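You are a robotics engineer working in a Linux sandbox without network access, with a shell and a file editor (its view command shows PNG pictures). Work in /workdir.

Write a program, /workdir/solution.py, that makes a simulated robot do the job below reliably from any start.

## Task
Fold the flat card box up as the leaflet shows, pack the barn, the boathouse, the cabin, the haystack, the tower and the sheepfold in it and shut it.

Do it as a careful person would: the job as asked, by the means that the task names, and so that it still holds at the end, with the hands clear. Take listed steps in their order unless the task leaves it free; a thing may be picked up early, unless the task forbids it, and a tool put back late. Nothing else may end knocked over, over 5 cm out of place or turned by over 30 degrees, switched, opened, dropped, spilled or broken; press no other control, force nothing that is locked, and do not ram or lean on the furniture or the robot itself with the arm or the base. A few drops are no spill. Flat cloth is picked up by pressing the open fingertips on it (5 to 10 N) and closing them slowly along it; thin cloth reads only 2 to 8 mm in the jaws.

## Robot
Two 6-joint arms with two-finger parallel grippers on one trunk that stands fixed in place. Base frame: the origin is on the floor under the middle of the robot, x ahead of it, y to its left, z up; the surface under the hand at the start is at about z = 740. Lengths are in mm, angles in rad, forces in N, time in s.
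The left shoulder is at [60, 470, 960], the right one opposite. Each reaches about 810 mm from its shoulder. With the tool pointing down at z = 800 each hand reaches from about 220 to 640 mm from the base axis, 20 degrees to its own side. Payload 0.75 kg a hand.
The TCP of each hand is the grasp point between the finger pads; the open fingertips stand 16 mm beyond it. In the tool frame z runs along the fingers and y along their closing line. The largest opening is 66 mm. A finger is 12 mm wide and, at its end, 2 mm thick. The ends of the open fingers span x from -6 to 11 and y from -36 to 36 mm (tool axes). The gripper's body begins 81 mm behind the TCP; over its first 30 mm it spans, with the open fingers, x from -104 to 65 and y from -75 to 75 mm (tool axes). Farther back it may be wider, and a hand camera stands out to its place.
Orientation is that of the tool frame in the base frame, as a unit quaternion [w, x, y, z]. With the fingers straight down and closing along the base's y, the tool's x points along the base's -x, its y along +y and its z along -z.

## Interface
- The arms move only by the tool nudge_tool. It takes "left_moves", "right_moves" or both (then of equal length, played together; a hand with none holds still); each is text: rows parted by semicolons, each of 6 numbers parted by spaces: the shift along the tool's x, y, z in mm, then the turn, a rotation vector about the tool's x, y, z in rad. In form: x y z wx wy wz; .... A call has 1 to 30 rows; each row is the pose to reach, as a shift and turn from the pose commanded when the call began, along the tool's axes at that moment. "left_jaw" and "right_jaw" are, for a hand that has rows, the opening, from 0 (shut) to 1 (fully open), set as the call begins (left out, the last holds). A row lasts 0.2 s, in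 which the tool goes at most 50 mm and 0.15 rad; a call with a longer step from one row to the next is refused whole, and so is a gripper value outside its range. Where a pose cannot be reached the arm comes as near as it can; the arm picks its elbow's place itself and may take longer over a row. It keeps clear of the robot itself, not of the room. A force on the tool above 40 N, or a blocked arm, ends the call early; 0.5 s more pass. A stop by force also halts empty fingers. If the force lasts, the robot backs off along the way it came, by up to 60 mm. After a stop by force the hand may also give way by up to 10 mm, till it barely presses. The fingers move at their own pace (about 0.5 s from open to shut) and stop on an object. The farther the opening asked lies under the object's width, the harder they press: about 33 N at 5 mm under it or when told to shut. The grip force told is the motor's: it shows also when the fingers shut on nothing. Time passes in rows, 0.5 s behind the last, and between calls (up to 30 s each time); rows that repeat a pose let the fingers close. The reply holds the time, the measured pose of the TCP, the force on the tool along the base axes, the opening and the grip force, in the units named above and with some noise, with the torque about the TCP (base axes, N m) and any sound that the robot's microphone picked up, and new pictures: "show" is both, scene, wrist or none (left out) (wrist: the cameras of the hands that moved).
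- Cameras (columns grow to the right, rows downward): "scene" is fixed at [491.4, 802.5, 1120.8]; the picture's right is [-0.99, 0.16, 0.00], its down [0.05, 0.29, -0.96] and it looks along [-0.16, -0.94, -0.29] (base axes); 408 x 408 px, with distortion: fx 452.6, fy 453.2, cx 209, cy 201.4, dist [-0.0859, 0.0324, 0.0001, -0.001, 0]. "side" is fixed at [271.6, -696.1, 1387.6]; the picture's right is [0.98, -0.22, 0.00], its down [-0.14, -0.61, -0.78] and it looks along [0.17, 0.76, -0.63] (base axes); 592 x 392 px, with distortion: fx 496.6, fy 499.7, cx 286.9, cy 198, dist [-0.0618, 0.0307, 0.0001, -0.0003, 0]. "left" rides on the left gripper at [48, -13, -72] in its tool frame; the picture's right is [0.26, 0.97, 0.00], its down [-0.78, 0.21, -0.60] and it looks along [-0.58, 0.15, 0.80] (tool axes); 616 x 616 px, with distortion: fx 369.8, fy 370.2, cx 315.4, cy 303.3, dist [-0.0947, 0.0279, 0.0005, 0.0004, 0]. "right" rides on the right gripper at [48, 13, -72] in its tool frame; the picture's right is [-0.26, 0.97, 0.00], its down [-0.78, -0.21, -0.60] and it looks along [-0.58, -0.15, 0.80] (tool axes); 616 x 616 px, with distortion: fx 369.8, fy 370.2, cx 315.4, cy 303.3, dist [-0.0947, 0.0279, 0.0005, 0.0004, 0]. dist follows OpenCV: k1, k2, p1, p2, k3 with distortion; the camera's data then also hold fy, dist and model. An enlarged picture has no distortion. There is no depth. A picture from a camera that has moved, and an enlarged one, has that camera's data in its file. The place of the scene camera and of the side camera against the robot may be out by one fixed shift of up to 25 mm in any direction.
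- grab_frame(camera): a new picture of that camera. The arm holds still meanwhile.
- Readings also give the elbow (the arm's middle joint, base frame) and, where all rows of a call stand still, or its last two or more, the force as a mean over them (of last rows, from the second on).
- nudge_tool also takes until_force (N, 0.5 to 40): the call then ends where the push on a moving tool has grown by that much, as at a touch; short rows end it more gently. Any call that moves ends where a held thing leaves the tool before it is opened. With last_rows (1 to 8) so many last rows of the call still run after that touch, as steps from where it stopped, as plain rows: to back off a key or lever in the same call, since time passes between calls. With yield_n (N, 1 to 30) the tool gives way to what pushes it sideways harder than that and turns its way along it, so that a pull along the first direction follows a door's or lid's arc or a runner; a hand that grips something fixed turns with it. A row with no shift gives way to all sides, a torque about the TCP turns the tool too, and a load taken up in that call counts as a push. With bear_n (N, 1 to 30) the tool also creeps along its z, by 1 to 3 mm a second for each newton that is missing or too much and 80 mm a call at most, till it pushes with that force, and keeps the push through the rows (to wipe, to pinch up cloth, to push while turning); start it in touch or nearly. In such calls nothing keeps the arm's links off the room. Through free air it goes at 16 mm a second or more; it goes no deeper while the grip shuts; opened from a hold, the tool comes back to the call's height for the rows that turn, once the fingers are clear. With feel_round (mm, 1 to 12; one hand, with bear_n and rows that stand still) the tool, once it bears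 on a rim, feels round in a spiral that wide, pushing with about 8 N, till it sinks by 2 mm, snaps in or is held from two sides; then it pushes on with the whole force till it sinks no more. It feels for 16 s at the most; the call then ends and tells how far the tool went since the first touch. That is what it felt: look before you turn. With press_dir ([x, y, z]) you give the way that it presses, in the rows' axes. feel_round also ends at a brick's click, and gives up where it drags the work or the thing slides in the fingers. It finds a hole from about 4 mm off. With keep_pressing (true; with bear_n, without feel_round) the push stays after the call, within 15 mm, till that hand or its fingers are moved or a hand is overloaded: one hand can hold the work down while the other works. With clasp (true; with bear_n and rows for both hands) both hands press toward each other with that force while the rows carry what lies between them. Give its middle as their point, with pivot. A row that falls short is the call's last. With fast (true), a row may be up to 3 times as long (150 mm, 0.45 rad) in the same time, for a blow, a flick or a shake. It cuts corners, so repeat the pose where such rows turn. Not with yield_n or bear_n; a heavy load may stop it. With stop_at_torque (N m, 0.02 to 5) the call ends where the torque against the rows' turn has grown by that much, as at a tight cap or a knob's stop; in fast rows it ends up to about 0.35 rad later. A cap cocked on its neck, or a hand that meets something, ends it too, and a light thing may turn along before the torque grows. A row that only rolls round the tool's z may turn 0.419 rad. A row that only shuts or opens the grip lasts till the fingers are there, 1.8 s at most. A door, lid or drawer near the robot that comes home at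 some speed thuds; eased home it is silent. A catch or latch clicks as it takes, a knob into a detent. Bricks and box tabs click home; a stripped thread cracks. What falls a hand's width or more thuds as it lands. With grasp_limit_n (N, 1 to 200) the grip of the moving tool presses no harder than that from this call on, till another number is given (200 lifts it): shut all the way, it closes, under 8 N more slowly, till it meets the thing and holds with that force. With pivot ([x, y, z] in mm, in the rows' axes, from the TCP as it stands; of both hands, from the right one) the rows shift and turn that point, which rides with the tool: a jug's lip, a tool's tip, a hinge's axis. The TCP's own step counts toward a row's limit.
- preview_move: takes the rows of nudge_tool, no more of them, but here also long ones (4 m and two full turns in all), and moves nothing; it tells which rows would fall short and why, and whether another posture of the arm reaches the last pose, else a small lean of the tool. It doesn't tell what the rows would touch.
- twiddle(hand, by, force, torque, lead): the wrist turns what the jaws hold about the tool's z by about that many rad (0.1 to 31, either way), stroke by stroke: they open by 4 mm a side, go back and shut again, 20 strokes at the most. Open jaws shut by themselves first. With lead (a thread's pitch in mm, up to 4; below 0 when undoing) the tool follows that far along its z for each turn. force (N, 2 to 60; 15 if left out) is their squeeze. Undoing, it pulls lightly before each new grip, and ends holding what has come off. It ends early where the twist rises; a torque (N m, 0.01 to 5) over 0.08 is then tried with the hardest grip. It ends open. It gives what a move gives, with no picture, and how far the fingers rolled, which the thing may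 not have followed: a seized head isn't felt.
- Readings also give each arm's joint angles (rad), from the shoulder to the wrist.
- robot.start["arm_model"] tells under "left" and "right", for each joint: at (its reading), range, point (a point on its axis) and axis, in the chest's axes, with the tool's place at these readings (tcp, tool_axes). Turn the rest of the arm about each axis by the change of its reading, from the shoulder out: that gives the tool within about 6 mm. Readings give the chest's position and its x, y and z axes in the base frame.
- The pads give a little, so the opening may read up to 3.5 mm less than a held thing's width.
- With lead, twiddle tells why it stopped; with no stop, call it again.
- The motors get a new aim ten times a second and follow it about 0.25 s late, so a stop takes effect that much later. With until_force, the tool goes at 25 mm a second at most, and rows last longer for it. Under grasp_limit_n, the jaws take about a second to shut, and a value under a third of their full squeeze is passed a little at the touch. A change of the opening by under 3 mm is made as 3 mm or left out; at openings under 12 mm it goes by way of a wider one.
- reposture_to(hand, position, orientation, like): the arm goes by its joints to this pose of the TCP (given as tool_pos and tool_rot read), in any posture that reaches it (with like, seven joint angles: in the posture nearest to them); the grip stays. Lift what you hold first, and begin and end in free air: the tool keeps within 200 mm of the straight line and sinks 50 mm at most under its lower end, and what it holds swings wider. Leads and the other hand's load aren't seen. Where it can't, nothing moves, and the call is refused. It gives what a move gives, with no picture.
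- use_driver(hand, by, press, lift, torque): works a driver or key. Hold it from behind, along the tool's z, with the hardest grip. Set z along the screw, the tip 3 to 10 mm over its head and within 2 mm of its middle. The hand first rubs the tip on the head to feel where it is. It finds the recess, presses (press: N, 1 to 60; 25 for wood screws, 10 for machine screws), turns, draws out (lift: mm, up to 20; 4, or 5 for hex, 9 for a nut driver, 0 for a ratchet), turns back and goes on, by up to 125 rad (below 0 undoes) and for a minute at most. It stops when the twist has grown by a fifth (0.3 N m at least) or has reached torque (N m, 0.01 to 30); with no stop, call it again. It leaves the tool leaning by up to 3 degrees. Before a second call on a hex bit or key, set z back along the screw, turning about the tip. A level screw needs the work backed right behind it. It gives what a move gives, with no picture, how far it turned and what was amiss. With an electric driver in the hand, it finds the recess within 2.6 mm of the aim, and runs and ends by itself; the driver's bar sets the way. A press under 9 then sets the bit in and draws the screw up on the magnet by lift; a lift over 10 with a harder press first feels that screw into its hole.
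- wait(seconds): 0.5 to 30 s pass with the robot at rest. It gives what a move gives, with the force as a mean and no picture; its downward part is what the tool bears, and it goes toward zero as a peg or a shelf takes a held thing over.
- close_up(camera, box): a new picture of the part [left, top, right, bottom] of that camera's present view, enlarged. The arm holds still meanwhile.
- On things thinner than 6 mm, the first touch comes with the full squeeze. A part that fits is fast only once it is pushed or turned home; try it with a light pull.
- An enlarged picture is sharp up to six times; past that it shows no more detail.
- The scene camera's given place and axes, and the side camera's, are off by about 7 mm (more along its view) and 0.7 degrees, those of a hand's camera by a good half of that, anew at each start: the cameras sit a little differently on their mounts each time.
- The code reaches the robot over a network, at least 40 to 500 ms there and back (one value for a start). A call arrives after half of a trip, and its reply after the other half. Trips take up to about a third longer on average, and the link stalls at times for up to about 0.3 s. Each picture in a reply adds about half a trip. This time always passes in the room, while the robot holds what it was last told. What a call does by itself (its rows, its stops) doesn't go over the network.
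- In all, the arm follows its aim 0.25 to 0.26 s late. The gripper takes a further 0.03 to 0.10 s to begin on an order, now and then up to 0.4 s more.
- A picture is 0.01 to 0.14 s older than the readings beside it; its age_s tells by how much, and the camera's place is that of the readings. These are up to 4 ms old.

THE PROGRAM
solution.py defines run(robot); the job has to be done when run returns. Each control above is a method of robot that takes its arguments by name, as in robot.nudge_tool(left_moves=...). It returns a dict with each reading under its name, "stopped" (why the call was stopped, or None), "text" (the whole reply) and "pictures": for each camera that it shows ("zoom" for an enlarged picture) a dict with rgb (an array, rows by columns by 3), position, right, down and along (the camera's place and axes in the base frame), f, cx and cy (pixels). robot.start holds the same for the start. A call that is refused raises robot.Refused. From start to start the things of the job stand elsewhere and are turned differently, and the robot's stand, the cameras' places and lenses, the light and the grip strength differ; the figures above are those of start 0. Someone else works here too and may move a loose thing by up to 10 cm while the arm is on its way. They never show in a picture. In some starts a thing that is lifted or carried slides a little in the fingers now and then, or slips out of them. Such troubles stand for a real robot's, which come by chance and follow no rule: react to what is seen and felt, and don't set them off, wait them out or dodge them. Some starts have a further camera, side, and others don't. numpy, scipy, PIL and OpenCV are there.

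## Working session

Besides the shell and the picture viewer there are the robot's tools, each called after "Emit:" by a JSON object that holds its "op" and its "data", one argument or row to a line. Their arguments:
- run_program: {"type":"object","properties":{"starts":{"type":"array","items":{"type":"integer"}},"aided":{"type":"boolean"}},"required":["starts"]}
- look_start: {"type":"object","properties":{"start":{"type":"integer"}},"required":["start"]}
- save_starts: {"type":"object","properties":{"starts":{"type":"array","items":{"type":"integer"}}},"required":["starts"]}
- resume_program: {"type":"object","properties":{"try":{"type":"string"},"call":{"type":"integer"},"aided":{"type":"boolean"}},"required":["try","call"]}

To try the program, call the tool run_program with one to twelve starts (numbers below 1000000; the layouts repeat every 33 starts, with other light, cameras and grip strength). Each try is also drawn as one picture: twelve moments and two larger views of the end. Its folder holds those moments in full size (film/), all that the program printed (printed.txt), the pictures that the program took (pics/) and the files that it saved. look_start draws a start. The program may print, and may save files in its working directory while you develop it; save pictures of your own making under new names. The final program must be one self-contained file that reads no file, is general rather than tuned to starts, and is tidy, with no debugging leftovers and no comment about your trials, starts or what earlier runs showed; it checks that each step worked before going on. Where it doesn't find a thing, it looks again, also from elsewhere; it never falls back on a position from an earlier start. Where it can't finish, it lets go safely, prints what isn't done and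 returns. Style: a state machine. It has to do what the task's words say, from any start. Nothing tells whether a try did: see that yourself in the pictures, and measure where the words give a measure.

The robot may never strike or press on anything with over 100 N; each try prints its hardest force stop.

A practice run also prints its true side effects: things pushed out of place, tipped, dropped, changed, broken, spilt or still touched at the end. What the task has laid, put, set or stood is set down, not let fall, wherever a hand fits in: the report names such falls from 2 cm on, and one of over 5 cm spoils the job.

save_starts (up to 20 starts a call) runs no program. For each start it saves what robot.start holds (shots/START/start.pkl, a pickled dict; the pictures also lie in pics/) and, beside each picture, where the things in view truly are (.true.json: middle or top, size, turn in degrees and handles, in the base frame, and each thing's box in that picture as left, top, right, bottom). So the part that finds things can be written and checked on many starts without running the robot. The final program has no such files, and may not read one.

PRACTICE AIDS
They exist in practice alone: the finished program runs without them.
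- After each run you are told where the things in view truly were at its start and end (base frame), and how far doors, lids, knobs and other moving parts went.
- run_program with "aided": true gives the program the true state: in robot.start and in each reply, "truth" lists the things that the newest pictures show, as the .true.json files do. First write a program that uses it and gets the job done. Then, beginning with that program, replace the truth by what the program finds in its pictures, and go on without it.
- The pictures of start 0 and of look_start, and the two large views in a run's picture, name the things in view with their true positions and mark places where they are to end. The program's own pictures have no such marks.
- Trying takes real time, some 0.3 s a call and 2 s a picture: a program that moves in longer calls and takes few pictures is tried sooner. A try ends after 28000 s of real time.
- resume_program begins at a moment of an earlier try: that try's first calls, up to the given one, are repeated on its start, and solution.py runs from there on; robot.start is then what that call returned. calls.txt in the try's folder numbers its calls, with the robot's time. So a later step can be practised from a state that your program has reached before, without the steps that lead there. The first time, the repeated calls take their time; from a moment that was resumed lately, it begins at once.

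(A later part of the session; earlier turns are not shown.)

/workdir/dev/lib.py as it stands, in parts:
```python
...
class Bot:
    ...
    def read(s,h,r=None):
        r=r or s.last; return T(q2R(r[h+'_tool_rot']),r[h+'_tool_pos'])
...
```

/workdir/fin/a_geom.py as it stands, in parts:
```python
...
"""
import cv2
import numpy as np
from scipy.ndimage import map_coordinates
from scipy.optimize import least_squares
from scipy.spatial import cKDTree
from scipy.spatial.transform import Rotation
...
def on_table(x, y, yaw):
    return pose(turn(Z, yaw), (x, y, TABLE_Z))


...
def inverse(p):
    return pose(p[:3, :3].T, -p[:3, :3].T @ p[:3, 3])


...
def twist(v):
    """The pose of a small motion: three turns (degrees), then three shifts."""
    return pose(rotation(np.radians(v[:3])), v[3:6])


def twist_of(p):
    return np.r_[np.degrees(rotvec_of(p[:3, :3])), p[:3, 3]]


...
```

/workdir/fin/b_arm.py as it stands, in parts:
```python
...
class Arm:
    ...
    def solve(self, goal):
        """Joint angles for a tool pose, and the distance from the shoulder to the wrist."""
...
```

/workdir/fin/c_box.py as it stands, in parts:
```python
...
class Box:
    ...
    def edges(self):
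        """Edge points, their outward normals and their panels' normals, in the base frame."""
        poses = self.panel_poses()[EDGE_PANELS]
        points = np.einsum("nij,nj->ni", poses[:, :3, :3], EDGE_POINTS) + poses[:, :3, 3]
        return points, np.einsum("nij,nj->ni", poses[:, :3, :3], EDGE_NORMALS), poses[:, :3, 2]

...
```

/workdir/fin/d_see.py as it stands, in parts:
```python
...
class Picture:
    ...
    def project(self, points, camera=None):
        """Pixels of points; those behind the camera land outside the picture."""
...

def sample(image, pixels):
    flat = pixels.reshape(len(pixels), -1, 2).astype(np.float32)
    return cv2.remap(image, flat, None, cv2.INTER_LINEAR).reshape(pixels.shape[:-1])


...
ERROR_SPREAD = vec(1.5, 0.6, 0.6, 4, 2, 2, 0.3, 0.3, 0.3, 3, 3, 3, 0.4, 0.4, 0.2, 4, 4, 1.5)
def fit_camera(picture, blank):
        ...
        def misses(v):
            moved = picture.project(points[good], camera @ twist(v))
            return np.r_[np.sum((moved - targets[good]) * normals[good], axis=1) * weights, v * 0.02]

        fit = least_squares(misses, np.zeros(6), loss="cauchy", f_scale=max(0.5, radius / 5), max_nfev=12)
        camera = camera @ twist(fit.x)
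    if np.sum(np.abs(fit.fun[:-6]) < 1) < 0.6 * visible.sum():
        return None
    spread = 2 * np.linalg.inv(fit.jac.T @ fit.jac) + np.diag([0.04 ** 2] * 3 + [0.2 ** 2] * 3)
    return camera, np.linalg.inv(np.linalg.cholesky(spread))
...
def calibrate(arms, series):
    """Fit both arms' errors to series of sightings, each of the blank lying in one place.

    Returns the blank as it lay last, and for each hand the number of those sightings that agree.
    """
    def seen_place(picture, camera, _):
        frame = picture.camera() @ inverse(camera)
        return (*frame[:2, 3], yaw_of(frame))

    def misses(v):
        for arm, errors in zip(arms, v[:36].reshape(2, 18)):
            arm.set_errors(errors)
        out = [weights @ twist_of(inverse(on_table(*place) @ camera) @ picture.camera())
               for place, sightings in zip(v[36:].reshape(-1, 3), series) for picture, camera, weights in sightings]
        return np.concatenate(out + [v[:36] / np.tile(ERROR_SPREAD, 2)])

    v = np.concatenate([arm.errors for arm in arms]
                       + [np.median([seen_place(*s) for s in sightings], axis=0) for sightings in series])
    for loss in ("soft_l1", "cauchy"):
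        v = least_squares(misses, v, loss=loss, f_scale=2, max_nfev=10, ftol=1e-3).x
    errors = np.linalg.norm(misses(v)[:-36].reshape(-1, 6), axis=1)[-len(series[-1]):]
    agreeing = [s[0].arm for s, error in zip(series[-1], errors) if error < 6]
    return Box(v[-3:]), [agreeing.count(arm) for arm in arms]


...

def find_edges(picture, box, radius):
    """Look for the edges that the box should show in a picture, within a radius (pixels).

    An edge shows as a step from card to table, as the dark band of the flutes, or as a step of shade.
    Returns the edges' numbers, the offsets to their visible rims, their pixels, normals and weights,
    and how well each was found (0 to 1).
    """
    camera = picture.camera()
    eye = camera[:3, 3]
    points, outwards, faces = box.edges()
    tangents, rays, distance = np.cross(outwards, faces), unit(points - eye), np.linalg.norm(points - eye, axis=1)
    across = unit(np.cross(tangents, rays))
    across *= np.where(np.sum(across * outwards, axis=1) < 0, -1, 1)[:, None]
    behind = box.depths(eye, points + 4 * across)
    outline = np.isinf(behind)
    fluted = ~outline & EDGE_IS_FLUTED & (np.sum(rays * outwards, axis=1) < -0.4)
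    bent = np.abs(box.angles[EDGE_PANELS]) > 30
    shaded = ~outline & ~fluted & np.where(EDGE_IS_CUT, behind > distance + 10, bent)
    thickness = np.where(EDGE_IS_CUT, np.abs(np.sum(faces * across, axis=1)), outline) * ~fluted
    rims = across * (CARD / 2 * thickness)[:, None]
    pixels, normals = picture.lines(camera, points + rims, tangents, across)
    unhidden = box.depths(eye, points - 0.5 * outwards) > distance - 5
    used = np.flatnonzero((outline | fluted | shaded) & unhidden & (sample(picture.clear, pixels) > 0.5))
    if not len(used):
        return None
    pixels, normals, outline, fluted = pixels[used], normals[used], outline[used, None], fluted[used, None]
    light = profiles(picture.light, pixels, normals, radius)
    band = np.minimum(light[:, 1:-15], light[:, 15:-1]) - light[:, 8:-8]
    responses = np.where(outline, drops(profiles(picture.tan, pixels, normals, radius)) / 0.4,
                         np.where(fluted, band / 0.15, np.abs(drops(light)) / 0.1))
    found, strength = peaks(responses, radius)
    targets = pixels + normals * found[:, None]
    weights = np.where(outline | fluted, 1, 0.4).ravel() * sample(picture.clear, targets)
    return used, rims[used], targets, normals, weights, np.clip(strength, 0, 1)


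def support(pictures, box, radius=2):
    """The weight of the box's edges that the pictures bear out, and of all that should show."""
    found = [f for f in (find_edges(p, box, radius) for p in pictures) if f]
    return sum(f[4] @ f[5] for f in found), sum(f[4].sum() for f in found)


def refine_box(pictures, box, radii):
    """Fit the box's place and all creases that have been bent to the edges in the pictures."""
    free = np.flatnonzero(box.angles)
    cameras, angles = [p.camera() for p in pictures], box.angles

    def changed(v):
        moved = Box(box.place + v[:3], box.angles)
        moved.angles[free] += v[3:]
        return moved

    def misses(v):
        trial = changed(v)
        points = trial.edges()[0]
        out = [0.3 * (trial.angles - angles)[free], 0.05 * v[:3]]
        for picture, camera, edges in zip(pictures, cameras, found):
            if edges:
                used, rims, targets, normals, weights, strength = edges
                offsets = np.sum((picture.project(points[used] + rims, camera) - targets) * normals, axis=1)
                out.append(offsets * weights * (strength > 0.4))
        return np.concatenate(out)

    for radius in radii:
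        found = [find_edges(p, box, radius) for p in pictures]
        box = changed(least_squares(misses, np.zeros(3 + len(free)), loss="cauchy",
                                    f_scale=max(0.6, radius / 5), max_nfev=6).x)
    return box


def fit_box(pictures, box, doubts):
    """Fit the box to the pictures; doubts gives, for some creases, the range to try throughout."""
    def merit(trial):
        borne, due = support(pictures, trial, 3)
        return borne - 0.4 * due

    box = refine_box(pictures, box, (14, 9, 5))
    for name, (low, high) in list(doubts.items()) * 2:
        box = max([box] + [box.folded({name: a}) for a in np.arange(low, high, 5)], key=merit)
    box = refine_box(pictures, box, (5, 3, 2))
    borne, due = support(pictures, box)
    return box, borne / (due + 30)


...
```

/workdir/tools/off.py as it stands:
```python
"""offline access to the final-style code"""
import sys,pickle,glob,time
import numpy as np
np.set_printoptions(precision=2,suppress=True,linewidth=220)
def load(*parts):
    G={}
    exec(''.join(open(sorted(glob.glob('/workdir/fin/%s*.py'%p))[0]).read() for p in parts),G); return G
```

```bash
cd /workdir; python3 - <<'E'
s=open('fin/a_geom.py').read()
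s=s.replace('from scipy.ndimage import map_coordinates\nfrom scipy.optimize import least_squares\n','')
s+='''

def robust_step(misses, start, prior, spread, scale):
    """One Gauss-Newton step from start towards no misses and the prior; misses beyond scale count less.

    Returns the new values and their information matrix.
    """
    now = misses(start)
    slopes = np.column_stack([(misses(start + 1e-3 * way) - now) / 1e-3 for way in np.eye(len(start))])
    step = np.zeros(len(start))
    for widening in (4, 2, 1, 1, 1):
        weighted = slopes.T / (1 + ((now + slopes @ step) / (scale * widening)) ** 2)
        information = weighted @ slopes + np.diag(spread ** -2.0)
        step = -np.linalg.solve(information, weighted @ now + (start - prior) / spread ** 2)
    return start + step, information
'''
open('fin/a_geom.py','w').write(s)
s=open('fin/d_see.py').read()
s=s.replace('''            return np.r_[np.sum((moved - targets[good]) * normals[good], axis=1) * weights, v * 0.02]

        fit = least_squares(misses, np.zeros(6), loss="cauchy", f_scale=max(0.5, radius / 5), max_nfev=12)
        camera = camera @ twist(fit.x)
    if np.sum(np.abs(fit.fun[:-6]) < 1) < 0.6 * visible.sum():
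        return None
    spread = 2 * np.linalg.inv(fit.jac.T @ fit.jac) +''','''            return np.sum((moved - targets[good]) * normals[good], axis=1) * weights

        step, information = robust_step(misses, np.zeros(6), 0, np.repeat([3, 12], 3), max(0.5, radius / 5))
        close = np.sum(np.abs(misses(step)) < 1)
        camera = camera @ twist(step)
    if close < 0.6 * visible.sum():
        return None
    spread = 2 * np.linalg.inv(information) +''')
a=s.index('        out = [weights @ twist_of'); b=s.index('    agreeing = [')
s=s[:a]+'''        return np.concatenate([weights @ twist_of(inverse(on_table(*place) @ camera) @ picture.camera())
                               for place, sightings in zip(v[36:].reshape(-1, 3), series)
                               for picture, camera, weights in sightings])

    places = np.ravel([np.median([seen_place(*s) for s in sightings], axis=0) for sightings in series])
    v = prior = np.r_[np.zeros(36), places]
    for scale in (200, 20, 6, 3, 2):
        v = robust_step(misses, v, prior, np.r_[ERROR_SPREAD, ERROR_SPREAD, np.full(len(places), 100)], scale)[0]
    errors = np.linalg.norm(misses(v).reshape(-1, 6), axis=1)[-len(series[-1]):]
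'''+s[b:]
a=s.index('    free = np.flatnonzero(box.angles)'); b=s.index('def fit_box')
s=s[:a]+'''    free = np.flatnonzero(box.angles)
    cameras = [p.camera() for p in pictures]

    def box_of(v):
        changed = Box(v[:3])
        changed.angles[free] = v[3:]
        return changed

    def misses(v):
        points = box_of(v).edges()[0]
        return np.concatenate([[0]] + [
            np.sum((picture.project(points[e.numbers] + e.rims, camera) - e.pixels) * e.normals, axis=1)
            * e.weights * (e.strength > 0.4) for picture, camera, e in zip(pictures, cameras, found)])

    v = prior = np.r_[box.place, box.angles[free]]
    for radius in radii:
        found = [find_edges(p, box_of(v), radius) for p in pictures]
        v = robust_step(misses, v, prior, np.r_[20, 20, 10, np.full(len(free), 3)], max(0.6, radius / 5))[0]
    return box_of(v)


'''+s[b:]
s=s.replace('''    found = [f for f in (find_edges(p, box, radius) for p in pictures) if f]
    return sum(f[4] @ f[5] for f in found), sum(f[4].sum() for f in found)''','''    found = [find_edges(p, box, radius) for p in pictures]
    return sum(e.weights @ e.strength for e in found), sum(e.weights.sum() for e in found)''')
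s=s.replace('''    if not len(used):
        return None
''','')
s=s.replace('return used, rims[used], targets, normals, weights, np.clip(strength, 0, 1)','return Edges(used, rims[used], targets, normals, weights, np.clip(strength, 0, 1))')
s=s.replace('''    An edge shows as a step from card to table, as the dark band of the flutes, or as a step of shade.
    Returns the edges' numbers, the offsets to their visible rims, their pixels, normals and weights,
    and how well each was found (0 to 1).
''','''    An edge shows as a step from card to table, as the dark band of the flutes, or as a step of shade.
''')
s=s.replace('''def find_edges(''','''# which edge points, the offsets to their visible rims, where they were found, and how well (0 to 1)
Edges = namedtuple("Edges", "numbers rims pixels normals weights strength")


def find_edges(''')
s=s.replace('''def sample(image, pixels):
''','''def sample(image, pixels):
    if not pixels.size:
        return np.zeros(pixels.shape[:-1])
''')
open('fin/d_see.py','w').write(s)
E
sed -i 's/^import cv2$/from collections import namedtuple\n\nimport cv2/' fin/a_geom.py; python3 /tmp/a.py
```

```text
12 [383.0, -34.0, 741.0] 3.0 [383.84 -35.95   2.62] [1, 2] 0.6 [380.75 -36.31   2.6 ] [7, 8] 15 2.3 rough err [3.79 5.67 3.5 ]
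     [380.32 -36.03   2.54] [ 0.    0.    3.41  0.   -1.82  0.   -7.18] 0.8468021116455593 1.8633859157562256
19 [369.0, -51.0, 741.0] 2.0 [365.23 -54.68   1.15] [2, 2] 0.7 [367.08 -53.24   1.25] [8, 8] 16 2.4 rough err [2.72 2.64 3.9 ]
     [367.06 -53.34   1.26] [ 0.    0.    3.48  0.   -1.55  0.   -1.06] 0.8859157880722199 1.9336013793945312
45 [383.0, -34.0, 741.0] 3.0 [378.24 -35.86   2.8 ] [2, 1] 0.6 [380.61 -36.84   2.65] [8, 8] 16 2.3 rough err [4.97 3.41 6.78]
     [380.25 -36.37   2.6 ] [ 0.    0.    2.54  0.   -1.2   0.   -4.93] 0.8656646046215801 1.8620882034301758
8 [335.0, -37.0, 741.0] 7.0 [331.76 -38.43   6.75] [2, 2] 0.6 [328.56 -39.52   6.79] [8, 8] 16 2.2 rough err [2.97 1.55 1.26]
     [328.65 -39.59   6.81] [  0.     0.     3.45   0.    -3.17   0.   -13.17] 0.8698601910233931 1.9320130348205566
13 [349.0, -4.0, 741.0] -11.0 [353.91  -5.95 -10.86] [2, 2] 0.6 [352.61  -5.31 -10.89] [8, 8] 16 2.3 rough err [4.02 1.82 1.45]
     [352.69  -5.34 -10.9 ] [0.   0.   0.   0.   9.68 0.   0.  ] 0.9152182486530728 1.8909015655517578
52 [369.0, -51.0, 741.0] 2.0 [365.04 -51.32   1.23] [2, 2] 0.6 [366.95 -52.94   1.16] [8, 8] 16 2.2 rough err [4.03 0.83 2.24]
     [367.07 -52.95   1.16] [ 0.    0.   -0.12  0.    0.    0.   -0.96] 0.8826746766073861 1.9967496395111084
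```

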